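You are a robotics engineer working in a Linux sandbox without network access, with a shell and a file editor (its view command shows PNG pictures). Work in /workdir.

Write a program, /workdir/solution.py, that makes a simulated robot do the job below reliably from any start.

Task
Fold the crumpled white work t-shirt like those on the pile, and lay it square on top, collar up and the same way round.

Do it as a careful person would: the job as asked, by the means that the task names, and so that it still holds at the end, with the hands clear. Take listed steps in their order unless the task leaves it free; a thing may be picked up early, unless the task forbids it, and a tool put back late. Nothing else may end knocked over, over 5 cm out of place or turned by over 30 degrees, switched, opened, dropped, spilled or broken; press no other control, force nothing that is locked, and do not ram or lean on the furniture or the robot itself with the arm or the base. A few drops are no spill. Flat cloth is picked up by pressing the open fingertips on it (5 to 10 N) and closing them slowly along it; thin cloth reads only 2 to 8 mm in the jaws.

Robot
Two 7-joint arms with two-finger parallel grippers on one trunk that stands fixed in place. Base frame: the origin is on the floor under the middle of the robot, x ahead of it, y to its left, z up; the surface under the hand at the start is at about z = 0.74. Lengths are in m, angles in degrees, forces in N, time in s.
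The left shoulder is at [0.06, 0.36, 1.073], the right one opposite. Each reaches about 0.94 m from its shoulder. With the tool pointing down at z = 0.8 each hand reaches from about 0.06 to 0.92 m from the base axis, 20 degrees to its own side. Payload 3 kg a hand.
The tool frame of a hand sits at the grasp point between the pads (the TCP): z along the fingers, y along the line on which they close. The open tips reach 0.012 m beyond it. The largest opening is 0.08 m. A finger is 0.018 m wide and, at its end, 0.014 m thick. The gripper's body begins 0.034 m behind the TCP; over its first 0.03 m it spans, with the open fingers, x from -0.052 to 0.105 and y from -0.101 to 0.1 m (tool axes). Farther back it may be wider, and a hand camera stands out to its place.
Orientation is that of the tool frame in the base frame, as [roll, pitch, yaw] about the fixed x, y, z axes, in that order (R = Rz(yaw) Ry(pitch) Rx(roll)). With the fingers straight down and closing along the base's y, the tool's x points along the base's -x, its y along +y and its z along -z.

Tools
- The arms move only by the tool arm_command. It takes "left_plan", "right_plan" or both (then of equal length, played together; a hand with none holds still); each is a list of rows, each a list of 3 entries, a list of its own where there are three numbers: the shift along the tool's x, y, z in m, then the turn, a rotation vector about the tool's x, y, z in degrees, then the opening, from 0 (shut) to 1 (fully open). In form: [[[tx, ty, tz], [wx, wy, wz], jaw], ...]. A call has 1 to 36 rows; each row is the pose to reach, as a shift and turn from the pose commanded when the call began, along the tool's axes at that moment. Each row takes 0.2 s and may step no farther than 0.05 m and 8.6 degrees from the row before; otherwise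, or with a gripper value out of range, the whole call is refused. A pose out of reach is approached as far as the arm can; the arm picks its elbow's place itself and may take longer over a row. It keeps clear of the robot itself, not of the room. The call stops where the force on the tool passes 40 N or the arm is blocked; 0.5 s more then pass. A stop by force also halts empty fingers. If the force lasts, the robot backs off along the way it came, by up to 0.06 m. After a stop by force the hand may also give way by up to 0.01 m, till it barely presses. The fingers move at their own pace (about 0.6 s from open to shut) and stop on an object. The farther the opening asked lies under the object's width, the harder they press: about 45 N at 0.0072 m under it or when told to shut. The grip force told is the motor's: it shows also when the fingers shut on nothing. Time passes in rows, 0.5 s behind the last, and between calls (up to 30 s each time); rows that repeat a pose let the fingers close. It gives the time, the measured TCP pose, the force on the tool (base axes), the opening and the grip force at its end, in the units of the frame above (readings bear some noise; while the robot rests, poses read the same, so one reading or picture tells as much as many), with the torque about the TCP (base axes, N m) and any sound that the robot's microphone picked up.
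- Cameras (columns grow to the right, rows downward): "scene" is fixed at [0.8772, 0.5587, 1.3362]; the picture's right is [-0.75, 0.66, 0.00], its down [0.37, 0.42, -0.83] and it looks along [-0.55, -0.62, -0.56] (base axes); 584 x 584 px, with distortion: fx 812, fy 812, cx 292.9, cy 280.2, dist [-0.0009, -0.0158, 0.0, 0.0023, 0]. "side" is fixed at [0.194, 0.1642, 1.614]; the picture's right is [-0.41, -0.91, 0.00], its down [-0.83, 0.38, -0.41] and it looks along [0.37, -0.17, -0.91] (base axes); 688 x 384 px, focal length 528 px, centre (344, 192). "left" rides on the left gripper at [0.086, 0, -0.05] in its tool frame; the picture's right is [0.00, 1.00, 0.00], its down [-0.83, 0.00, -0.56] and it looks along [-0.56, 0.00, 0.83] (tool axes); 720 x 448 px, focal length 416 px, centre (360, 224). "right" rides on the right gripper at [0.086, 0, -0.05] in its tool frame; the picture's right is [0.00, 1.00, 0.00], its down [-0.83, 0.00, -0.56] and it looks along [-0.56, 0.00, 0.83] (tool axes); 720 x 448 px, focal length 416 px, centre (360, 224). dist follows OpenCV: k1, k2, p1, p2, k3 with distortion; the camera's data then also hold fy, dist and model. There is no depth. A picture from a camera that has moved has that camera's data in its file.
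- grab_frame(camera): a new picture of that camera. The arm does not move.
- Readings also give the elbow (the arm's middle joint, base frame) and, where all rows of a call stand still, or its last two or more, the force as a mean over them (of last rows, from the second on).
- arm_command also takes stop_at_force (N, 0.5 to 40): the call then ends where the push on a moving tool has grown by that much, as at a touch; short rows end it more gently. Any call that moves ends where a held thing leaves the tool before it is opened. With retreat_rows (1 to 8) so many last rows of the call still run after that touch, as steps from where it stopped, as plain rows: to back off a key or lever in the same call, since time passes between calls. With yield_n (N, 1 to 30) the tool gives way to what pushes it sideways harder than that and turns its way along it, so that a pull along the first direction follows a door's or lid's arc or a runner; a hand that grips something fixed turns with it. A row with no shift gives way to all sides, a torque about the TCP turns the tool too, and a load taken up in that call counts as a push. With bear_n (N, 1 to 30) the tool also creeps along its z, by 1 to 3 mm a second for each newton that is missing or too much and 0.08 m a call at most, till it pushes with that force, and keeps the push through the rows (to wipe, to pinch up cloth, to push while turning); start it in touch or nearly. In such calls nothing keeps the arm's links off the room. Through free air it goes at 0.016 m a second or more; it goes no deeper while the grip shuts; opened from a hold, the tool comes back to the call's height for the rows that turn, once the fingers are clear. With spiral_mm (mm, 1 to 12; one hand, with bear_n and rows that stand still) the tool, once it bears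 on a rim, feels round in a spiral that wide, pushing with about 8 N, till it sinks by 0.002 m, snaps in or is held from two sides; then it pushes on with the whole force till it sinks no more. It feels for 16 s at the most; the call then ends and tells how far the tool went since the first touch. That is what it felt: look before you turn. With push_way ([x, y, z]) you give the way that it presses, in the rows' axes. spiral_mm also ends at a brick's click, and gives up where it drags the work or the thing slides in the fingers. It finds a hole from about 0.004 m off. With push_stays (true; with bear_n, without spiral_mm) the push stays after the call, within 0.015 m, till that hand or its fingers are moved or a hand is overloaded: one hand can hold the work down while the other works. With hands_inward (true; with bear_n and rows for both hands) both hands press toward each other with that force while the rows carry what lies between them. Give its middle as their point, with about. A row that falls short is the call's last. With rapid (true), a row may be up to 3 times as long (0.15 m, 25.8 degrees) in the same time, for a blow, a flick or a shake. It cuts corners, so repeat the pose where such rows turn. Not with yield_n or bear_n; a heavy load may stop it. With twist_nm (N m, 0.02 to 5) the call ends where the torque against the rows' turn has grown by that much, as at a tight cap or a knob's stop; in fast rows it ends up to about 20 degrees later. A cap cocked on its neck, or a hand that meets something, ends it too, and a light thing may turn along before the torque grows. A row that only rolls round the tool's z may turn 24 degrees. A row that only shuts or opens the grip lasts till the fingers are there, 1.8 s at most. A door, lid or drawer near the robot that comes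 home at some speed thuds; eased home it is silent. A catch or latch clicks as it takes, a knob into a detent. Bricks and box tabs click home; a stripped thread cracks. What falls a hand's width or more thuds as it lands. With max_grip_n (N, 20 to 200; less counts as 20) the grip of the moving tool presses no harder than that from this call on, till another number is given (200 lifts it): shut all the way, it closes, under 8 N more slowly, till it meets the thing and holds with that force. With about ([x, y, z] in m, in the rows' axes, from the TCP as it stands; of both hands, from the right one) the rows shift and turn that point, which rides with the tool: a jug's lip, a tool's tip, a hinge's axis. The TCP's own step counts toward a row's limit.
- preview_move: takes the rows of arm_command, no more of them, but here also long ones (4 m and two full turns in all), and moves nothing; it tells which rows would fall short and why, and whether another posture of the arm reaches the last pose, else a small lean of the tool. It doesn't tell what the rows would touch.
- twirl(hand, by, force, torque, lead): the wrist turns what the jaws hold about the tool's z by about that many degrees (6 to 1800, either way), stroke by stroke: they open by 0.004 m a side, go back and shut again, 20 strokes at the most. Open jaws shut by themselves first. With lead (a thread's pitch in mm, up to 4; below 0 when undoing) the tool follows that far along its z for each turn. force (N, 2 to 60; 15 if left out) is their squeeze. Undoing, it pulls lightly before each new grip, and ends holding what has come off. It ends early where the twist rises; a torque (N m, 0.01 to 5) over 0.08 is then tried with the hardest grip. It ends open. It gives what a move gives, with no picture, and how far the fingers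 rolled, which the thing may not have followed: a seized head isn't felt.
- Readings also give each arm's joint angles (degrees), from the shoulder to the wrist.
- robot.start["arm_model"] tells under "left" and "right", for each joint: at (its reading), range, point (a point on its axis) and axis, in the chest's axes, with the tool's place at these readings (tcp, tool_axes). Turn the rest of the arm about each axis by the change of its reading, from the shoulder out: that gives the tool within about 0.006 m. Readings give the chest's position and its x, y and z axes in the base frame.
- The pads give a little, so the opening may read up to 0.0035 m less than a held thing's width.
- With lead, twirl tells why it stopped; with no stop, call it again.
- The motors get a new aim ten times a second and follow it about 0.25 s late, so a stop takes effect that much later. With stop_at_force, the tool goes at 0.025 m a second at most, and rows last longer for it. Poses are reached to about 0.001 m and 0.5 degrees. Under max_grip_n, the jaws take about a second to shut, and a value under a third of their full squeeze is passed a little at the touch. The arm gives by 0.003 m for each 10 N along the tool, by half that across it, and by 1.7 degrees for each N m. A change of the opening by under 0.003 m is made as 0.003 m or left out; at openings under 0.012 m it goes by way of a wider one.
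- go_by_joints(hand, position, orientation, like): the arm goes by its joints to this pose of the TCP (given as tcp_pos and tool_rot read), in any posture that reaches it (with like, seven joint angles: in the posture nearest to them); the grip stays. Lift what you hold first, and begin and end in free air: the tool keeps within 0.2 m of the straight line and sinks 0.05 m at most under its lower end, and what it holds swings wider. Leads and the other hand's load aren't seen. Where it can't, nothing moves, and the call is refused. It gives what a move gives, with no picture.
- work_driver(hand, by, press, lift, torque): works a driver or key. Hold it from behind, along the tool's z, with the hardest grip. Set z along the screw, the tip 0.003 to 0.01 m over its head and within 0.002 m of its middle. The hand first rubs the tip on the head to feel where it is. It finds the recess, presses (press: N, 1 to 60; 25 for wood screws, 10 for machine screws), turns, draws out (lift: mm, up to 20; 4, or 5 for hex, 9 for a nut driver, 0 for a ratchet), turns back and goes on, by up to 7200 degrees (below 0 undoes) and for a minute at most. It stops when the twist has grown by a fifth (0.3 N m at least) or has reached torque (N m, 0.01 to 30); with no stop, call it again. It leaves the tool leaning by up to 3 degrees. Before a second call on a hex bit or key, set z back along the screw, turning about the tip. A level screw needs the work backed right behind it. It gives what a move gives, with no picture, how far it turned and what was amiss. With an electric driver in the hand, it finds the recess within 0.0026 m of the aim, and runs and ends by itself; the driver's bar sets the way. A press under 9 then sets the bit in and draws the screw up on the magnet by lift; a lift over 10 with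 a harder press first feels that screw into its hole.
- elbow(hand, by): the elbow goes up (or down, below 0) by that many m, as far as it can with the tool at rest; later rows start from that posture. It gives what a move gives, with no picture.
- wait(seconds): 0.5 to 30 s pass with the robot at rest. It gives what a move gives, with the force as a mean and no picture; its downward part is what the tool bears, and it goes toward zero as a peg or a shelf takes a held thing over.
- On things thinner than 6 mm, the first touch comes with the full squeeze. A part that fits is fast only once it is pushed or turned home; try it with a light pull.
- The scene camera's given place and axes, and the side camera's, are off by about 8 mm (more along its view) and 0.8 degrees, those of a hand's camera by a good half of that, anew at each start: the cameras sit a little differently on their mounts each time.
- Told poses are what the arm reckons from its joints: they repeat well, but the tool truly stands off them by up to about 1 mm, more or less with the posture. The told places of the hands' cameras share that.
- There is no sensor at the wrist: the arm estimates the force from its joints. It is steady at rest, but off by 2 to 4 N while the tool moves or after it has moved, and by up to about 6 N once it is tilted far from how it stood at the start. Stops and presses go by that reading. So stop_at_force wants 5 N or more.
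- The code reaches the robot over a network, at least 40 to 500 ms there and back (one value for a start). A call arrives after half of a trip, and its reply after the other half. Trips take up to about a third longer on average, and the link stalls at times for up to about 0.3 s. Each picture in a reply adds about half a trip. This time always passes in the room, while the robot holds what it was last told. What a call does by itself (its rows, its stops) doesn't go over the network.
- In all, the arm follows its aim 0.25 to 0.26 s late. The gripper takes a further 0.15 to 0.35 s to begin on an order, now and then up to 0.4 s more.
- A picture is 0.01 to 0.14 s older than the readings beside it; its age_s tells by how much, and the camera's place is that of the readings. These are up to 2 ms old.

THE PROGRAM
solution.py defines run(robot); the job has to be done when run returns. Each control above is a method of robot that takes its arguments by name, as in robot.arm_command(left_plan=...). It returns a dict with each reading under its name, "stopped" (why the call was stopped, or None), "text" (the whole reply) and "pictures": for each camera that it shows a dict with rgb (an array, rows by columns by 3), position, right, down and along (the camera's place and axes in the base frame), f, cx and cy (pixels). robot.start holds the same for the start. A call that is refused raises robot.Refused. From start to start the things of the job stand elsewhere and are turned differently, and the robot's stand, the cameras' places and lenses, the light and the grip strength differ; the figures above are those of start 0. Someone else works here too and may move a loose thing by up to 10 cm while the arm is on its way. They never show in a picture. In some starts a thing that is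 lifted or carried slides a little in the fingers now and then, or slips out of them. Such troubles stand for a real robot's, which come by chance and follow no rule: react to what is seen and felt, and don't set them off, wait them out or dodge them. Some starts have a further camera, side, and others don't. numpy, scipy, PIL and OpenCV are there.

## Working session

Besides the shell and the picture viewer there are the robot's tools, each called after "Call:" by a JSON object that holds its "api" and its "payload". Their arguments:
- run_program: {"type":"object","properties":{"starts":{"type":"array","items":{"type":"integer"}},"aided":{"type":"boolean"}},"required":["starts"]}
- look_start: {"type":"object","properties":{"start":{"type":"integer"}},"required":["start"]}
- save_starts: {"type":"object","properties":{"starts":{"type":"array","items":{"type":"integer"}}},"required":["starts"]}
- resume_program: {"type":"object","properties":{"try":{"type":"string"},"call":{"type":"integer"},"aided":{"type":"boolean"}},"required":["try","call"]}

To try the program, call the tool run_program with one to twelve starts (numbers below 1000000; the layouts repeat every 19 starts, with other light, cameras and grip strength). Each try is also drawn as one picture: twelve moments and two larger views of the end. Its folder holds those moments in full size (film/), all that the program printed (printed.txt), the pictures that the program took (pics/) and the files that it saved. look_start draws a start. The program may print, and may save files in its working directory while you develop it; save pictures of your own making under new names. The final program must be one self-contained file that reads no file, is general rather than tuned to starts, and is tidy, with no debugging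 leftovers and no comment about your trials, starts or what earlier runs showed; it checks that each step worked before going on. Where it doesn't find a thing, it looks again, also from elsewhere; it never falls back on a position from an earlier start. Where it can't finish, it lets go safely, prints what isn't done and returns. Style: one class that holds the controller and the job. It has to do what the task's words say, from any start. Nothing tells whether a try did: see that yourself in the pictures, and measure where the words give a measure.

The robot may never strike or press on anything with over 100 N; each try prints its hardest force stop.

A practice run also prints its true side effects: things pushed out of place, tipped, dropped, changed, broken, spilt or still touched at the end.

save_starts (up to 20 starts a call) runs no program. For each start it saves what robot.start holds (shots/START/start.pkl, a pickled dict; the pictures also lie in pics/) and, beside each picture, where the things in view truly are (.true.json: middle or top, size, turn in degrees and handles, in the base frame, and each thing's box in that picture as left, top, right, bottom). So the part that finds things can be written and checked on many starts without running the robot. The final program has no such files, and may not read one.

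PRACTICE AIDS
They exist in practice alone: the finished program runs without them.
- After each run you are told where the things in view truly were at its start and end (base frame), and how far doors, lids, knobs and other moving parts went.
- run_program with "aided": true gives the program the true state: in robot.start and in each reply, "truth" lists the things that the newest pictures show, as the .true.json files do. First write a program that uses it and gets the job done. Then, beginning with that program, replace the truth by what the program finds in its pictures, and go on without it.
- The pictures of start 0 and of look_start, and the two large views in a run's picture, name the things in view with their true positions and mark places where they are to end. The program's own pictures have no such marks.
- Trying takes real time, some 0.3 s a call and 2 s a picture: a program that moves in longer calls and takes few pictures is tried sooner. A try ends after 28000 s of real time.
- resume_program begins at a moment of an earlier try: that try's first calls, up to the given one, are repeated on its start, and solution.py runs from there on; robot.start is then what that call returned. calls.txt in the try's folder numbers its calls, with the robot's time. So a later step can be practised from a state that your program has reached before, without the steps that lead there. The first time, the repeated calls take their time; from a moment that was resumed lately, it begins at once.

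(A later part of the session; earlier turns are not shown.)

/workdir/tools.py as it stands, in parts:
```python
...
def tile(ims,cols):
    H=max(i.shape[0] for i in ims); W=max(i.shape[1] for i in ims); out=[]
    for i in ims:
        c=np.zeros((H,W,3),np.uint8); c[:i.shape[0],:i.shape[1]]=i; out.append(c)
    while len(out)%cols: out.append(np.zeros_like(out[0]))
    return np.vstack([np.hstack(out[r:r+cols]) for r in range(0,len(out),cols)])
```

View /workdir/v/o.jpg

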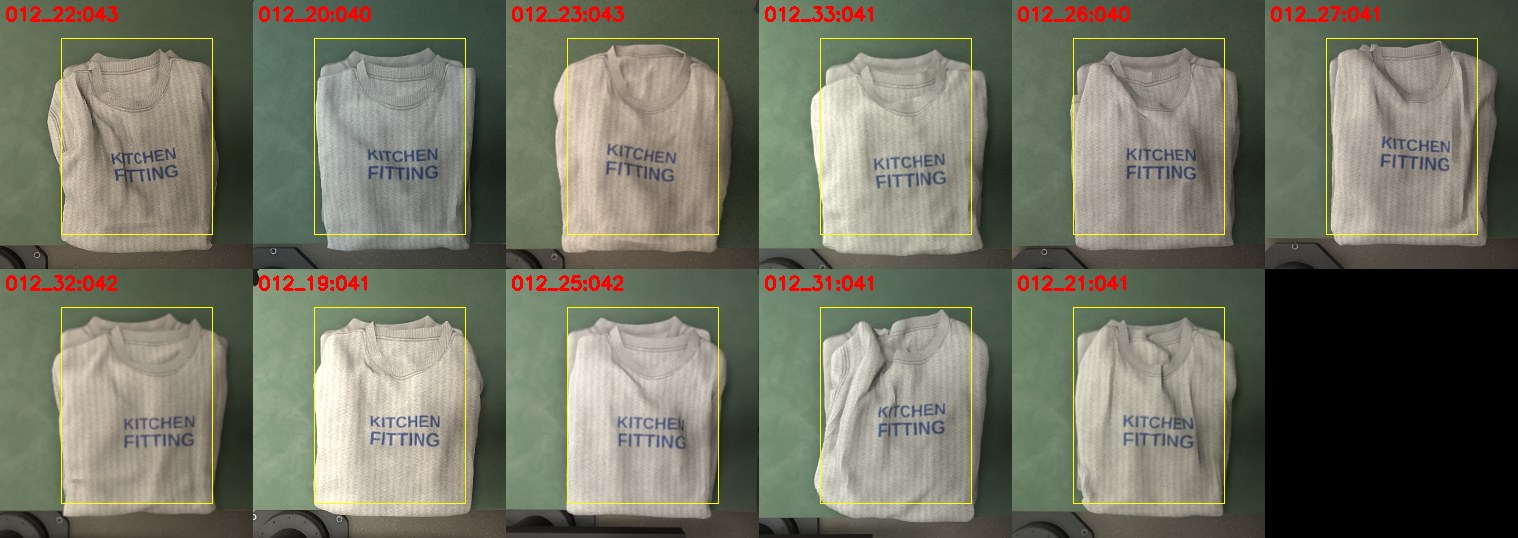

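```bash
cd /workdir && ls && cat base.py vis.py
```

```text
__pycache__
base.py
dry.py
exp.py
exp007.py
exp008.py
exp009.py
free.py
gs.py
ids.py
kin.py
lay.py
log.txt
mock.py
mockx.py
pics
runs
shots
solution.py
start0
tools.py
tr.py
v
vis.py
vo.py
vp.py
import time
import numpy as np
import cv2
from scipy.spatial.transform import Rotation as Rot

HANDS = ("left", "right")
DOWN = Rot.from_matrix(np.diag([-1.0, 1.0, -1.0]))
TABLE = 0.74
SHOULDER = {"left": np.array([0.06, 0.36, 1.073]), "right": np.array([0.06, -0.36, 1.073])}


def rotation(pose):
    """pose: x, y, z, yaw, lean of the fingertips toward x, toward y, jaw"""
    return Rot.from_rotvec([pose[5], -pose[4], 0], degrees=True) * Rot.from_euler("z", pose[3], degrees=True) * DOWN


def stretch(hand, pose):
    z = rotation(pose).apply([0, 0, 1])
    d = pose[:3] - 0.207 * z - SHOULDER[hand]
    along = d @ z
    return np.hypot(along, np.sqrt(max(d @ d - along ** 2, 0)) - 0.088)


def at(hand, x, y, h, yaw, jaw=np.nan, most=70, lean=(0, 0)):
    pose = np.array([x, y, TABLE + h, yaw, *lean, jaw], float)
    out = (pose[:3] - SHOULDER[hand])[:2]
    if out[0] < 0.35 and abs(out[1]) > 0.5:
        out[0] = 0
    out /= np.linalg.norm(out)
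    way = 1 if stretch(hand, pose) > 0.5 else -1
    for _ in range(90):
        if 0.24 < stretch(hand, pose) < 0.705 or np.linalg.norm(pose[4:6] + way * out) > most:
            break
        pose[4:6] += way * out
    return pose


def unit(deg):
    return np.array([np.cos(np.radians(deg)), np.sin(np.radians(deg))])


def note(*a):
    with open("log.txt", "a") as f:
        print(*a, file=f)


def jaw_to(j):
    return np.array([np.nan] * 6 + [j])


class Base:
    def __init__(self, robot):
        self.robot = robot
        self.state = robot.start
        self.aim = {}
        self.t0 = time.time()
        for h in HANDS:
            j = min(1.0, self.state[h + "_grip_width"] / 0.08)
            self.aim[h] = np.array([0, 0, 0, 90.0 if h == "right" else -90.0, 0, 0, j if j > 0.17 else 0.0])
            self.sync(h, True)

    def sync(self, h, force=False):
        a = self.aim[h]
        a[:3] = self.state[h + "_tcp_pos"]
        rot = Rot.from_euler("xyz", self.state[h + "_tool_rot"], degrees=True)
        if force or np.degrees((rot.inv() * rotation(a)).magnitude()) > 1.5:
            z = rot.apply([0, 0, 1])
            a[4:6] = z[:2] / max(np.hypot(*z[:2]), 1e-9) * np.degrees(np.arccos(np.clip(-z[2], -1, 1)))
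            rest = (rotation(a).inv() * rot).as_rotvec(degrees=True)
            a[3] -= rest[2]

    def log(self, tag):
        s = self.state
        note(f"[{s['time']:.1f} real {time.time()-self.t0:.0f}] {tag} {s['stopped'] or ''}",
              *[f"| {h[0]} {s[h+'_tcp_pos']} F={s[h+'_wrist_force']} w={s[h+'_grip_width']} g={s[h+'_grasp_force']} q={np.round(s[h+'_joint angles']).astype(int).tolist()}" for h in HANDS])

    def go(self, *legs, step=0.04, turn=8.0, tag="", **opt):
        hands = [h for h in HANDS if any(h in leg for leg in legs)]
        now = {h: self.aim[h].copy() for h in hands}
        rows = {h: [] for h in hands}
        for leg in legs:
            to = {h: np.where(np.isnan(leg.get(h, now[h])), now[h], leg.get(h, now[h])) for h in hands}
            n = leg.get("n", 1)
            for h in hands:
                d = to[h] - now[h]
                n = max(n, int(np.ceil(np.linalg.norm(d[:3]) / leg.get("step", step) - 1e-6)),
                        int(np.ceil((abs(d[3]) + np.linalg.norm(d[4:6])) / turn - 1e-6)))
            for h in hands:
                rows[h] += [now[h] + (to[h] - now[h]) * k / n for k in range(1, n + 1)]
            now = to
        for i in range(0, len(rows[hands[0]]), 36):
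            plans = {}
            for h in hands:
                inv = rotation(self.aim[h]).inv()
                plans[h + "_plan"] = [[inv.apply(r[:3] - self.aim[h][:3]).tolist(), (inv * rotation(r)).as_rotvec(degrees=True).tolist(), float(np.clip(r[6], 0, 1))]
                                      for r in rows[h][i:i + 36]]
            self.state = self.robot.arm_command(**plans, **opt)
            short = False
            for h in hands:
                self.aim[h] = rows[h][i:i + 36][-1].copy()
                want = self.aim[h][:3].copy()
                self.sync(h)
                if np.linalg.norm(want - self.aim[h][:3]) > 0.008: note("   SHORT", h, want.round(3).tolist(), self.aim[h].round(3).tolist(), self.state[h + "_joint angles"])
                short |= np.linalg.norm(want - self.aim[h][:3]) > 0.015
            self.log(tag)
            if short and "bear_n" not in opt: note("   TEXT", self.state["text"][:600].replace("\n", " "))
            if self.state["stopped"] or short:
                return False
        return True

    def snap(self, *cams):
        out = {}
        for c in cams:
            r = self.robot.grab_frame(camera=c)
            out[c] = r["pictures"][c]
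            for t in r.get("truth", []):
                if "work" in t["name"]:
                    self.truth = t
                    if c == cams[0]: note("   truth", {k: v for k, v in t.items() if k not in ("box", "name")})
        return out

    def shifted(self, h, d):
        p = self.aim[h].copy(); p[:3] += d; p[6] = np.nan
        return p

    def survey(self, yl=0.33, yr=-0.12):
        self.go({"left": at("left", 0.50, yl, 0.66, 0, 1, lean=(-16, 0)), "right": at("right", 0.50, yr, 0.66, 0, 1, lean=(-16, 0))}, step=0.12, turn=24, rapid=True, tag="survey")
        return self.snap("left", "right")

    def pinch(self, poses, force=7):
        """poses: hand -> pose just above the cloth, with the opening to start from"""
        high = {k: p + [0, 0, 0.085, 0, 0, 0, 0] for k, p in poses.items()}
        self.go(high, step=0.12, turn=24, rapid=True, tag="over")
        self.go(poses, step=0.03, tag="down")
        if any(self.aim[k][2] > p[2] + 0.02 for k, p in poses.items()): return False
        legs = [{**{k: jaw_to(p[6]) for k, p in poses.items()}, "n": 5}]
        legs += [{k: jaw_to(j * p[6]) for k, p in poses.items()} for j in (0.67, 0.36, 0)] + [{"n": 1}]
        self.go(*legs, bear_n=force, tag="pinch")
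        return True

    def release(self, hands=HANDS, jaw=0.4, away=None):
        self.go({k: jaw_to(jaw) for k in hands},
                {k: self.shifted(k, np.array([0, 0, 0.08]) + (0 if away is None else np.array(away[k]))) for k in hands}, step=0.03, tag="release")

CELL = 0.002
GRID_X = np.arange(0.1, 1.2, CELL)
GRID_Y = np.arange(-1.0, 1.0, CELL)


def to_pixels(pic, points):
    d = points - pic["position"]
    z = np.maximum(d @ pic["along"], 1e-3)
    return pic["cx"] + pic["f"] * (d @ pic["right"]) / z, pic["cy"] + pic["f"] * (d @ pic["down"]) / z


def greenness(pic):
    rgb = cv2.GaussianBlur(pic["rgb"].astype(np.float32), (0, 0), 1.0)
    g = (rgb[..., 1] - 0.75 * rgb[..., 0] - 0.25 * rgb[..., 2]) / (rgb.mean(-1) + 8)
    cut = 0.075
    for _ in range(4):
        part = g[:330:4, ::4]
        lo, hi = part[part < cut], part[part >= cut]
        if min(lo.size, hi.size) > 300:
            cut = np.clip((np.median(lo) + np.median(hi)) / 2, 0.03, 0.12)
    return g - cut


def table_map(pics, h=0.005):
    X, Y = np.meshgrid(GRID_X, GRID_Y, indexing="ij")
    P = np.stack([X, Y, np.full_like(X, TABLE + h)], -1)
    green = np.zeros(X.shape, bool); seen = green.copy()
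    for pic in pics:
        u, v = (a.astype(np.float32) for a in to_pixels(pic, P))
        H, W = pic["rgb"].shape[:2]
        ok = (u > 2) & (u < W - 3) & (v > 2) & (v < H - 3) & ((v < 328) | ((u > 275) & (u < 470)))
        green |= ok & (cv2.remap(greenness(pic), u, v, cv2.INTER_LINEAR) > 0)
        seen |= ok
    return green, seen


def blobs(pics, h=0.005):
    green, seen = table_map(pics, h)
    green = cv2.morphologyEx(green.astype(np.uint8), cv2.MORPH_OPEN, np.ones((3, 3), np.uint8)) > 0
    rows = np.flatnonzero(green.sum(1) > 40); cols = np.flatnonzero(green.sum(0) > 40)
    box = np.zeros_like(green); box[rows[0] + 2:rows[-1] - 2, cols[0] + 2:cols[-1] - 2] = True
    m = cv2.morphologyEx((box & seen & ~green).astype(np.uint8), cv2.MORPH_OPEN, np.ones((3, 3), np.uint8))
    n, lab, st, cen = cv2.connectedComponentsWithStats(m, connectivity=4)
    out = []
    for k in range(1, n):
        if st[k, 4] * CELL ** 2 > 0.02:
            i, j = np.nonzero(lab == k)
            out.append(np.c_[GRID_X[i], GRID_Y[j]])
    return sorted(out, key=lambda p: -p[:, 1].mean()), (GRID_X[rows[0]], GRID_X[rows[-1]], GRID_Y[cols[0]], GRID_Y[cols[-1]])
```

```bash
cd /workdir && cat exp.py
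```

```text
REF = np.array([[0.347, 0.364], [0.322, -0.059], [0.681, -0.191], [0.73, 0.374]])
def frame(b):
    t = [t for t in b.robot.start["truth"] if "work" in t["name"]][0]
    c = np.array(t["own_corners"])[:, :2]
    A = REF - REF.mean(0); B = c - c.mean(0)
    a = np.arctan2((A[:, 0] * B[:, 1] - A[:, 1] * B[:, 0]).sum(), (A * B).sum())
    R = np.array([[np.cos(a), -np.sin(a)], [np.sin(a), np.cos(a)]])
    return lambda x, y: R @ (np.array([x, y]) - REF.mean(0)) + c.mean(0), np.degrees(a)

def up(b, dz, hands=HANDS):
    return {k: b.shifted(k, [0, 0, dz]) for k in hands}

def look(b, yl=0.33, yr=-0.05, x=0.46):
    b.go({"left": at("left", x, yl, 0.66, 0, 1, lean=(-18, 0)), "right": at("right", x, yr, 0.66, 0, 1, lean=(-18, 0))}, step=0.12, turn=24, rapid=True, tag="survey")
    p = b.snap("left", "right")
    bl, table = blobs(p.values())
    return bl[0]


def strip_place(V, pile):
    if V["M"]:
        beta = V["M"] - 90
        c = np.array([min(0.64, pile[0] + 0.17), pile[1] + 0.5])
        return beta, c - 0.14 * unit(beta) - 0.335 * unit(beta + 90)
    beta = V["beta"]
    return beta, np.array([0.55, -0.17])

def z_lay(b, V, pile):
    T, a = frame(b)
    S, H = T(0.712, V["sy"]), T(0.334, V["hy"])
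    beta, B = strip_place(V, pile)
    if V["M"]:
        sh, hem = "left", "right"; yaw = {sh: beta - 270, hem: beta}; y0 = {hem: a + 90, sh: a - 180}
    else:
        sh, hem = "right", "left"; yaw = {sh: beta + 90, hem: beta - 180}; y0 = {hem: a - 90, sh: a + 180}
    r = S - SHOULDER[sh][:2]; far = np.linalg.norm(r); r /= far
    if far > 0.85:
        az = 180 + np.degrees(np.arctan2(r[1], r[0])); G = S - (far - 0.845) * r
        if not b.pinch({sh: at(sh, *G, 0.02, az, 0.55, 30)}): return None
        b.go(up(b, 0.015, [sh]), {sh: at(sh, *(G - (far - 0.81) * r), 0.03, az)}, step=0.02, tag="nearer")
        b.release([sh]); S = S - (far - 0.81) * r
        b.snap("right")
    p = at(sh, *S, 0.02, y0[sh], V["sjaw"], 35)
    if np.linalg.norm(p[4:6]) > 20: p[3] = np.sign(y0[sh]) * 180 + np.degrees(np.arctan2(p[5], p[4]))
    if not b.pinch({hem: at(hem, *H, 0.018, y0[hem], 0.55, 29), sh: p}): return None
    u, v = unit(beta), unit(beta + 90)
    def both(d, h, s, e=0, dh=0.015, lean=0):
        return {hem: at(hem, *(B + s * v + (d + e * V["dh"]) * u), h + dh + e * V["dh"], yaw[hem], lean=lean * u),
                sh: at(sh, *(B + (d + e * V["ds"]) * u), h + e * V["ds"], yaw[sh], lean=lean * u)}
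    top = 0.55
    b.go(up(b, 0.1), both(0.06, top, 0.56), tag="lift")
    b.go(both(0.06, top, 0.635), step=0.02, tag="spread", stop_at_force=8)
    span = np.linalg.norm((b.aim["left"] - b.aim["right"])[:2]) - 0.008
    note("span", span)
    b.go(*[both(d, top, span) for d in (0.06, 0.01, 0.11, 0.11, -0.02, -0.02, 0.01)], step=0.14, turn=20, rapid=True, tag="shake")
    W = 0.28
    b.go(both(2 * W - top, top, span), {"n": 3}, tag="back")
    L = V["lean"]
    b.go(both(W, W, span, 1), both(W, W - 0.005, span, 1), both(0.16, V["low"], span, 0, 0.005, L), both(0.1, 0.05, span, 0, 0.005, L), both(0, 0.028, span, 0, 0, L), step=0.03, tag="lay")
    b.release()
    return beta

def pair(c, phi, h, span, jaw=np.nan, most=70, splay=0, tip=0):
    """hands across the heading phi"""
    u = unit(phi - 90); t = tip * unit(phi)
    return {"left": at("left", *(c + u * span / 2), h, phi - 270, jaw, most, t - splay * u), "right": at("right", *(c - u * span / 2), h, phi - 90, jaw, most, t + splay * u)}

def elbows(b, hands=HANDS):
    for h in hands:
        try:
            b.state = b.robot.elbow(hand=h, by=0.2); b.log("elbow")
        except b.robot.Refused as e:
            note("elbow refused", e)

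def rect(P, near):
    ang = cv2.minAreaRect(P.astype(np.float32))[2]
    return (ang - near + 45) % 90 - 45 + near

def find_cross(b, V, beta):
    P = look(b, 0.3, -0.08)
    th = rect(P, beta)
    u, v = unit(th), unit(th + 90)
    A, B = P @ u, P @ v
    b0 = B.min()
    note("strip", round(th, 1), "len %.3f" % (B.max() - b0), " ".join("%.2f:%.3f+%.3f" % (d, A[abs(B - b0 - d) < 0.004].min() - A.min(), np.ptp(A[abs(B - b0 - d) < 0.004])) for d in np.arange(0.06, 0.65, 0.08)))
    s = A[abs(B - b0 - V["cross"]) < 0.01]
    return u * (s.min() + s.max()) / 2 + v * (b0 + V["cross"]), th + 90, np.ptp(s) - 2 * V["inset"]


def deep_pinch(b, poses, V):
    high = {k: p + [0, 0, 0.085, 0, 0, 0, 0] for k, p in poses.items()}
    if not b.go(high, step=0.12, turn=24, rapid=True, tag="over"): return False
    for k in range(V["strokes"]):
        if k: b.go({h: jaw_to(0.3) for h in poses}, {h: np.r_[p[:2], p[2] + 0.015, p[3:6], 0.3] for h, p in poses.items()}, {h: jaw_to(p[6]) for h, p in poses.items()}, tag="reopen")
        b.go(poses, step=0.03, tag="down")
        legs = [{**{h: jaw_to(p[6]) for h, p in poses.items()}, "n": 5}]
        legs += [{h: jaw_to(j * p[6]) for h, p in poses.items()} for j in np.linspace(1, 0, V["shut"] + 1)[1:]] + [{"n": 1}]
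        b.go(*legs, bear_n=V["force"], tag="pinch")
    return True

def hang(V, pile, span, s, most):
    """hands for a length s still hanging over the pile"""
    px, py = pile[:2]; sp = V["splay"]
    tip = V["tip"] * (1 - min(1, s / 0.3))
    for k in range(200):
        g = min(k, V["tilt"] * min(1, s / 0.12)); dy = 0.004 * (k - g)
        bb = np.r_[unit(90 + g), 0]; z = np.array([0, 0, 1.0]); sg, cg = np.sin(np.radians(g)), np.cos(np.radians(g))
        P = np.array([px - 0.186 + 0.012 + min(s, 0.37) * 1.02 - 0.03 * min(1, s / 0.05), py + dy, 0.06 + 0.012 * (1 - min(1, s / 0.03)) + max(0, s - 0.37)])
        out = {}
        for h, e in (("left", 1), ("right", -1)):
            q = P + (min(s, 0.37) * sg + e * span / 2 * cg) * bb + (min(s, 0.37) * cg - e * span / 2 * sg) * z
            out[h] = at(h, *q, 180 + g - (270 if e > 0 else 90), np.nan, most, np.array([-tip * (e < 0), 0]) - (e * sp + g) * bb[:2])
        if stretch("left", out["left"]) < 0.708: break
    note("   hang", round(s, 2), "tilt", round(g), "dy", round(dy, 3))
    return out

def carry(b, V, pile, c, phi, span):
    top = 0.45; sp = V["splay"]; span += 0.003
    b.go(pair(c, phi, 0.08, span, splay=sp), pair(c, phi, top, span, splay=sp), step=0.035, tag="raise")
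    b.snap("scene")
    legs = [pair(c + (np.array([0.6, -0.1]) - c) * k / 4, phi + (180 - phi) * k / 4, top, span, splay=sp) for k in range(1, 5)]
    b.go(*legs, hang(V, pile, span, 0.39, 60), {"n": 4}, step=0.035, tag="carry")
    b.snap("left", "right")
    b.go(*[hang(V, pile, span, s, min(60, 46 + 200 * s)) for s in (0.35, 0.3, 0.25, 0.2, 0.15, 0.1, 0.05, 0)], step=0.03, tag="lay")
    b.release(away={"left": [0.02, 0.04, 0.02], "right": [0.02, 0, 0.02]})

def pile_look(b, pile):
    b.go({"left": at("left", 0.45, -0.05, 0.3, -90), "right": at("right", 0.45, pile[1] - 0.05, 0.3, 60)}, step=0.1, turn=24, rapid=True, tag="away")
    b.go({"left": at("left", 0.55, 0.25, 0.4, -60), "right": at("right", pile[0] - 0.04, pile[1] + 0.02, 0.55, 0, 1, lean=(-22, 0))}, step=0.1, turn=24, rapid=True, tag="look")
    return b.snap("right")

def slide(b, pile):
    px, py = pile[:2]
    p = lambda y, h: {"right": at("right", px + 0.015, y, h, 90, 1.0, lean=(0, 0))}
    b.go(p(py - 0.175, 0.15), step=0.1, turn=24, rapid=True, tag="side")
    b.go(p(py - 0.175, 0.03), tag="down")
    b.go(p(py - 0.175, 0.02), p(py - 0.10, 0.02), step=0.015, tag="push1")
    b.go(p(py - 0.02, 0.02), step=0.015, tag="push2")
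    b.go(p(py - 0.05, 0.02), p(py - 0.05, 0.2), tag="up")
    b.go({"right": at("right", pile[0] - 0.04, pile[1] + 0.1, 0.55, 0, 1, lean=(-22, 0))}, step=0.1, turn=24, rapid=True, tag="look")
    b.snap("right")

CENTRES = np.array([[0.578, 0.126], [0.666, 0.024], [0.604, 0.107], [0.567, -0.074], [0.546, -0.019], [0.554, 0.088], [0.545, 0.146], [0.649, 0.069], [0.659, 0.081], [0.695, 0.155], [0.537, 0.046], [0.535, 0.09], [0.514, 0.0], [0.577, 0.044], [0.606, 0.049], [0.571, 0.104], [0.532, 0.087], [0.567, 0.066], [0.508, 0.079]])
PILES = [[0.469, -0.394], [0.569, -0.494], [0.519, -0.444], [0.469, -0.594], [0.469, -0.544], [0.469, -0.444], [0.419, -0.394], [0.569, -0.444], [0.569, -0.444], [0.569, -0.394], [0.419, -0.494], [0.419, -0.444], [0.419, -0.544], [0.469, -0.494], [0.519, -0.494], [0.469, -0.444], [0.419, -0.444], [0.469, -0.494], [0.419, -0.444]]

def view(b, k, x=0.46):
    p = {"A": at("right", x, -0.05, 0.62, 0, 1, lean=(-18, 10)), "B": at("right", 0.62, 0.05, 0.42, 180, 1, lean=(25, 0)), "C": at("right", 0.42, -0.42, 0.6, 0, 1, lean=(-22, 0))}[k]
    b.go({"right": p, "left": at("left", 0.5, 0.62, 0.45, -60, 1)}, step=0.12, turn=24, rapid=True, tag="view")
    return b.snap("right")

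D = dict(M=0, beta=12, sy=0.004, hy=0.055, sjaw=0.55, ds=0.02, dh=-0.04, lean=15, low=0.09, inset=0.045, cross=0.365, force=7, jaw=1.0, strokes=1, shut=4,
         splay=12, tip=15, tilt=30, slide=0)
VARIANTS = {3: dict(), 1: dict(hy=0.07), 4: dict(hy=0.045, ds=0.01), 14: dict(hy=0.07, ds=0.01, dh=-0.05), 7: dict(ds=0.0, dh=-0.03), 8: dict(hy=0.045, inset=0.055), 9: dict(hy=0.062),
            13: dict(hy=0.085, sy=0.012), 0: dict(inset=0.055, lean=0), 6: dict(hy=0.07, low=0.12), 12: dict(hy=0.062, lean=25, sy=0.012, ds=0.01), 2: dict(hy=0.062, sy=-0.004, ds=0.01, dh=-0.05)}

def run(robot):
    b = Base(robot)
    t = [t for t in robot.start["truth"] if "work" in t["name"]][0]
    n = int(np.argmin(np.linalg.norm(CENTRES - t["centre"][:2], axis=1)))
    V = {**D, **VARIANTS[n]}
    note(n, VARIANTS[n])
    pile = PILES[n]
    for k in "CAB": view(b, k)
    beta = z_lay(b, V, pile)
    if beta is None: return
    c, phi, span = find_cross(b, V, beta)
    if not deep_pinch(b, pair(c, phi, 0.024, span, V["jaw"], 25, V["splay"]), V): return
    carry(b, V, pile, c, phi, span)
    pile_look(b, pile)
```

```bash
cd /workdir && cat tools.py ids.py vo.py vp.py lay.py mock.py mockx.py; nproc; free -g
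```

```text
import numpy as np, cv2, json, pickle
def project(p,P):
    d=P-np.asarray(p['position']); z=d@np.asarray(p['along']); 
    x=d@np.asarray(p['right'])/z; y=d@np.asarray(p['down'])/z
    if 'dist' in p and p['dist'] is not None:
        k1,k2,p1,p2,k3=p['dist']; r2=x*x+y*y; r2=np.minimum(r2,1.0); k=1+k1*r2+k2*r2**2+k3*r2**3
        x,y=x*k+2*p1*x*y+p2*(r2+2*x*x), y*k+p1*(r2+2*y*y)+2*p2*x*y
    u=p['cx']+p['f']*x; v=p['cy']+p.get('fy',p['f'])*y
    u=np.where(z>0.01,u,-1e4)
    return u,v
def ortho(p,z=0.74,x0=0.1,x1=1.2,y0=-0.9,y1=0.9,res=0.002,grid=True):
    xs=np.arange(x1,x0,-res); ys=np.arange(y1,y0,-res)
    X,Y=np.meshgrid(xs,ys,indexing='ij'); P=np.stack([X,Y,np.full_like(X,z)],-1)
    u,v=project(p,P)
    im=cv2.remap(np.ascontiguousarray(p['rgb'][...,::-1]),u.astype(np.float32),v.astype(np.float32),cv2.INTER_LINEAR)
    if grid: drawgrid(im,x0,x1,y0,y1,res)
    return im
def drawgrid(im,x0,x1,y0,y1,res):
    ov=im.copy()
    for x in np.arange(np.ceil(x0*10)/10,x1,0.1):
        r=int(round((x1-x)/res)); cv2.line(ov,(0,r),(im.shape[1],r),(0,255,255),1); cv2.putText(im,f'{x:.1f}',(2,r-2),0,0.4,(0,255,255),1)
    for y in np.arange(np.ceil(y0*10)/10,y1,0.1):
        c=int(round((y1-y)/res)); cv2.line(ov,(c,0),(c,im.shape[0]),(0,255,255),1); cv2.putText(im,f'{y:.1f}',(c+2,12),0,0.4,(0,255,255),1)
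    im[:]=cv2.addWeighted(im,0.75,ov,0.25,0)
def load(path):
    p=json.load(open(path[:-4]+'.json')); p['rgb']=cv2.imread(path)[...,::-1].copy(); return p
def tile(ims,cols):
    H=max(i.shape[0] for i in ims); W=max(i.shape[1] for i in ims); out=[]
    for i in ims:
        c=np.zeros((H,W,3),np.uint8); c[:i.shape[0],:i.shape[1]]=i; out.append(c)
    while len(out)%cols: out.append(np.zeros_like(out[0]))
    return np.vstack([np.hstack(out[r:r+cols]) for r in range(0,len(out),cols)])
import sys,glob,os
# usage: ids.py run k starts...  -> args for vo.py: k-th (left+right) pair, or "cam:k" for k-th picture of a camera
run,k=sys.argv[1:3]; out=[]
for n in sys.argv[3:]:
    f=sorted(os.path.basename(p)[:-4] for p in glob.glob(f'runs/{run}_start{n}/pics/*.png') if '/000_' not in p)
    try:
        if ':' in k:
            c,i=k.split(':'); raw=c.startswith('R'); c=c.lstrip('R')
            out.append(f'{run}_{n}:'+('r' if raw else '')+[a[:3] for a in f if a.endswith(c)][int(i)])
        else:
            p=[(a[:3],b[:3]) for a,b in zip(f,f[1:]) if a.endswith('left') and b.endswith('right')][int(k)]
            out.append(f'{run}_{n}:{p[0]}+{p[1]}')
    except IndexError: pass
print(*out)
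import sys,glob,os
from tools import *
# usage: vo.py cols res run:id run:rid ...   (id "a+b" joins a left and a right picture)
cols=int(sys.argv[1]); res=float(sys.argv[2]); ims=[]
X0,X1,Y0,Y1=[float(v) for v in os.environ.get('BOX','0.22,0.98,-0.62,0.58').split(',')]
Z=float(os.environ.get('Z',0.747))
for arg in sys.argv[3:]:
    if ':' in arg: rn,a=arg.split(':')
    else: a=arg
    run=glob.glob(f'runs/{rn.replace("_","_start")}')[0]
    raw=a.startswith('r'); a=a.lstrip('r')
    ps=[load(sorted(glob.glob(f'{run}/pics/{int(k):03d}_*.png'))[0]) for k in a.split('+')]
    if raw:
        im=ps[0]['rgb'][...,::-1].copy(); k=(Y1-Y0)/res/im.shape[1]; k=min(k,(X1-X0)/res/im.shape[0]); im=cv2.resize(im,None,fx=k,fy=k,interpolation=cv2.INTER_AREA)
    else:
        o=[ortho(p,Z,X0,X1,Y0,Y1,res,False) for p in ps]; im=o[0]
        if len(o)>1:
            c=int((Y1-(ps[0]['position'][1]+ps[1]['position'][1])/2)/res); im[:,c:]=o[1][:,c:]
        drawgrid(im,X0,X1,Y0,Y1,res)
    cv2.putText(im,f'{rn}:{a}',(30,35),0,0.6,(0,0,255),2); ims.append(im)
cv2.imwrite('v/o.jpg',tile(ims,cols),[1,88])
import sys,glob,os
from tools import *
from lay import layout
# final views centred on the pile: vp.py cols res run:id ...
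cols=int(sys.argv[1]); res=float(sys.argv[2]); ims=[]
for arg in sys.argv[3:]:
    rn,a=arg.split(':'); run=glob.glob(f'runs/{rn.replace("_","_start")}')[0]; n=int(rn.split('_')[1])%19
    px,py=(0.469,-0.494) if n==13 else layout(n)[2][:2]
    p=load(sorted(glob.glob(f'{run}/pics/{int(a):03d}_*.png'))[0]); X0,X1,Y0,Y1=px-0.25,px+0.26,py-0.22,py+0.26
    im=ortho(p,0.785,X0,X1,Y0,Y1,res,False)
    if not os.environ.get('NOBOX'): cv2.rectangle(im,(int((Y1-py-0.143)/res),int((X1-px-0.186)/res)),(int((Y1-py+0.143)/res),int((X1-px+0.186)/res)),(0,255,255),1)
    cv2.putText(im,arg,(5,20),0,0.6,(0,0,255),2); ims.append(im)
cv2.imwrite('v/o.jpg',tile(ims,cols),[1,88])
import json,numpy as np
REF = np.array([[0.347, 0.364], [0.322, -0.059], [0.681, -0.191], [0.73, 0.374]])
def layout(n):
    th=sum([json.load(open(f))['things'] for f in __import__('glob').glob(f'/workdir/shots/{n}/pics/*.true.json')],[])
    t=[t for t in th if 'work' in t['name']][0]; p=max([t for t in th if 'folded' in t['name']],key=lambda t:t['centre'][2])['centre']
    c = np.array(t["own_corners"])[:, :2]
    A = REF - REF.mean(0); B = c - c.mean(0)
    a = np.arctan2((A[:, 0] * B[:, 1] - A[:, 1] * B[:, 0]).sum(), (A * B).sum())
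    R = np.array([[np.cos(a), -np.sin(a)], [np.sin(a), np.cos(a)]])
    return (lambda x,y: R@(np.array([x,y])-REF.mean(0))+c.mean(0)),np.degrees(a),p
if __name__=='__main__':
  L=np.array([.06,.36]);Rr=np.array([.06,-.36])
  def lat(sh,far,near):
    d=(far-sh)/np.linalg.norm(far-sh); v=near-sh; return d[0]*v[1]-d[1]*v[0]
  for n in range(19):
    T,a,p=layout(n); S=T(0.712,-0.015); H=T(0.332,0.018)
    print(n,'a %.0f'%a,S.round(2),H.round(2),'R-sh %.3f lat %.3f | L-sh %.3f lat %.3f'%(np.linalg.norm(S-Rr),lat(Rr,S,H),np.linalg.norm(S-L),-lat(L,S,H)),p[:2])
import pickle,json,glob,sys,numpy as np,importlib.util
from scipy.spatial.transform import Rotation as Rot
import kin
class Refused(Exception): pass
class Mock:
    Refused=Refused
    def __init__(s,n,check=True):
        s.start=pickle.load(open(f'/workdir/shots/{n}/start.pkl','rb'))
        s.start['truth']=json.load(open(f'/workdir/shots/{n}/pics/000_side.true.json'))['things']
        s.st=dict(s.start); s.check=check
        s.p={h:(np.array(s.st[h+'_tcp_pos']),Rot.from_euler('xyz',s.st[h+'_tool_rot'],degrees=True)) for h in('left','right')}
        s.q={h:np.array(s.st[h+'_joint angles']) for h in s.p}
    def arm_command(s,left_plan=None,right_plan=None,rapid=False,**k):
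        s.st=dict(s.st)
        for h,pl in(('left',left_plan),('right',right_plan)):
            if pl is None: continue
            assert 1<=len(pl)<=36
            p0,r0=s.p[h]; lp=np.zeros(3); lr=Rot.identity()
            for i,(t,w,j) in enumerate(pl):
                r=Rot.from_rotvec(np.radians(w)); m=3 if rapid else 1
                assert np.linalg.norm(np.array(t)-lp)<=0.05*m+1e-9 and np.degrees((lr.inv()*r).magnitude())<=8.6*m and 0<=j<=1,(h,i,t,w,j)
                lp=np.array(t); lr=r; P=p0+r0.apply(t); R=r0*r
                if s.check and (i%4==3 or i==len(pl)-1):
                    q,e=kin.ik(h,P,R.as_matrix(),s.q[h]); s.q[h]=q
                    if e>0.003: print('   !! short',h,i,P.round(3),round(e,3),q.round(0))
            s.p[h]=(P,R); s.st[h+'_tcp_pos']=P.round(4).tolist(); s.st[h+'_tool_rot']=R.as_euler('xyz',degrees=True).round(1).tolist(); s.st[h+'_grip_width']=max(0.004,j*0.08)
        s.st['time']+=0.2*len(left_plan or right_plan)+0.6
        return s.st
    def grab_frame(s,camera): return s.start
if __name__=='__main__':
    spec=importlib.util.spec_from_file_location('sol','/workdir/solution.py'); m=importlib.util.module_from_spec(spec); spec.loader.exec_module(m)
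    for n in sys.argv[1:]: print('START',n); m.run(Mock(int(n)))
import sys,importlib.util,numpy as np,json,glob,mock
spec=importlib.util.spec_from_file_location('sol','/workdir/solution.py'); m=importlib.util.module_from_spec(spec); spec.loader.exec_module(m)
m.note=lambda *a:None
orig=m.look; rel=m.Base.release; last={}
def release(b,*a,**k):
    last.update({h:b.aim[h][:2].copy() for h in m.HANDS}); print('   release',{h:b.aim[h].round(2).tolist() for h in m.HANDS}); rel(b,*a,**k)
m.Base.release=release
m.blobs=lambda p:([None],None)
def look(b,*a):
    orig(b,*a); L,R=last['left'],last['right']; s=np.linalg.norm(L-R)
    if s>0.45:
        v=(L-R)/s; B=R
        if L[0]>0.65: v=-v; B=L
        u=np.array([v[1],-v[0]]); A,C=np.meshgrid(np.arange(0,.28,.002),np.arange(-.03,.64,.002))
    else:
        u=(L-R)/s; v=np.array([-u[1],u[0]]); B=R; A,C=np.meshgrid(np.arange(-.015,.265,.002),np.arange(-.37,0,.002))
    return B+A.reshape(-1,1)*u+C.reshape(-1,1)*v
m.look=look
for n in sys.argv[1:]:
    print('START',n); r=mock.Mock(int(n)); r.start['truth']=sum([json.load(open(f))['things'] for f in glob.glob(f'shots/{n}/pics/*.true.json')],[]); m.run(r); print(r.st['time'])
2
               total        used        free      shared  buff/cache   available
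Mem:               3           0           3           0           0           3
Swap:              0           0           0
```

```bash
cd /workdir && ls runs/ | tail -15; ls runs/012_start20/ runs/012_start20/pics; cat runs/012_start20/calls.txt | head -50; cat runs/012_start20/pics/002_right.json
```

```text
011_start5
011_start6
011_start9
012_start19
012_start20
012_start21
012_start22
012_start23
012_start25
012_start26
012_start27
012_start28
012_start31
012_start32
012_start33
runs/012_start20/:
calls.txt
film
film.png
log.txt
pics
printed.txt
solution.py

runs/012_start20/pics:
000_left.json
000_left.png
000_right.json
000_right.png
000_scene.json
000_scene.png
000_side.json
000_side.png
002_right.json
002_right.png
004_right.json
004_right.png
007_right.json
007_right.png
022_left.json
022_left.png
023_right.json
023_right.png
029_scene.json
029_scene.png
032_left.json
032_left.png
033_right.json
033_right.png
040_right.json
040_right.png
1 2.2 s arm_command
2 2.2 s grab_frame
3 4.4 s arm_command
4 4.5 s grab_frame
5 7.8 s arm_command
6 7.9 s grab_frame
7 10.0 s arm_command
8 11.3 s arm_command
9 19.9 s arm_command
10 24.2 s arm_command
11 27.8 s arm_command
12 30.4 s arm_command
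13 31.7 s arm_command
14 38.3 s arm_command
15 41.3 s arm_command
16 44.5 s arm_command
17 44.6 s grab_frame
18 44.7 s grab_frame
19 47.4 s arm_command
20 49.3 s arm_command
21 55.2 s arm_command
22 58.4 s arm_command
23 58.5 s grab_frame
24 64.9 s arm_command
25 65.0 s grab_frame
26 65.0 s grab_frame
27 70.1 s arm_command
28 76.6 s arm_command
29 78.2 s arm_command
30 80.0 s arm_command
31 80.0 s grab_frame
{"position": [0.3584, -0.4218, 1.4181], "right": [-0.0022, 1.0, -0.0028], "down": [0.9773, 0.0028, 0.2121], "along": [0.2121, -0.0022, -0.9773], "f": 416.3, "cx": 360.0, "cy": 224.0, "age_s": 0.083}
```

```bash
cd /workdir && python3 -c "
from tools import *
ims=[cv2.imread(f'runs/012_start20/pics/{n}.png') for n in ['002_right','004_right','007_right','022_left','023_right','032_left','033_right','040_right']]
cv2.imwrite('v/o.jpg',tile(ims,2),[1,90])
"
```

```text
(no output)
```

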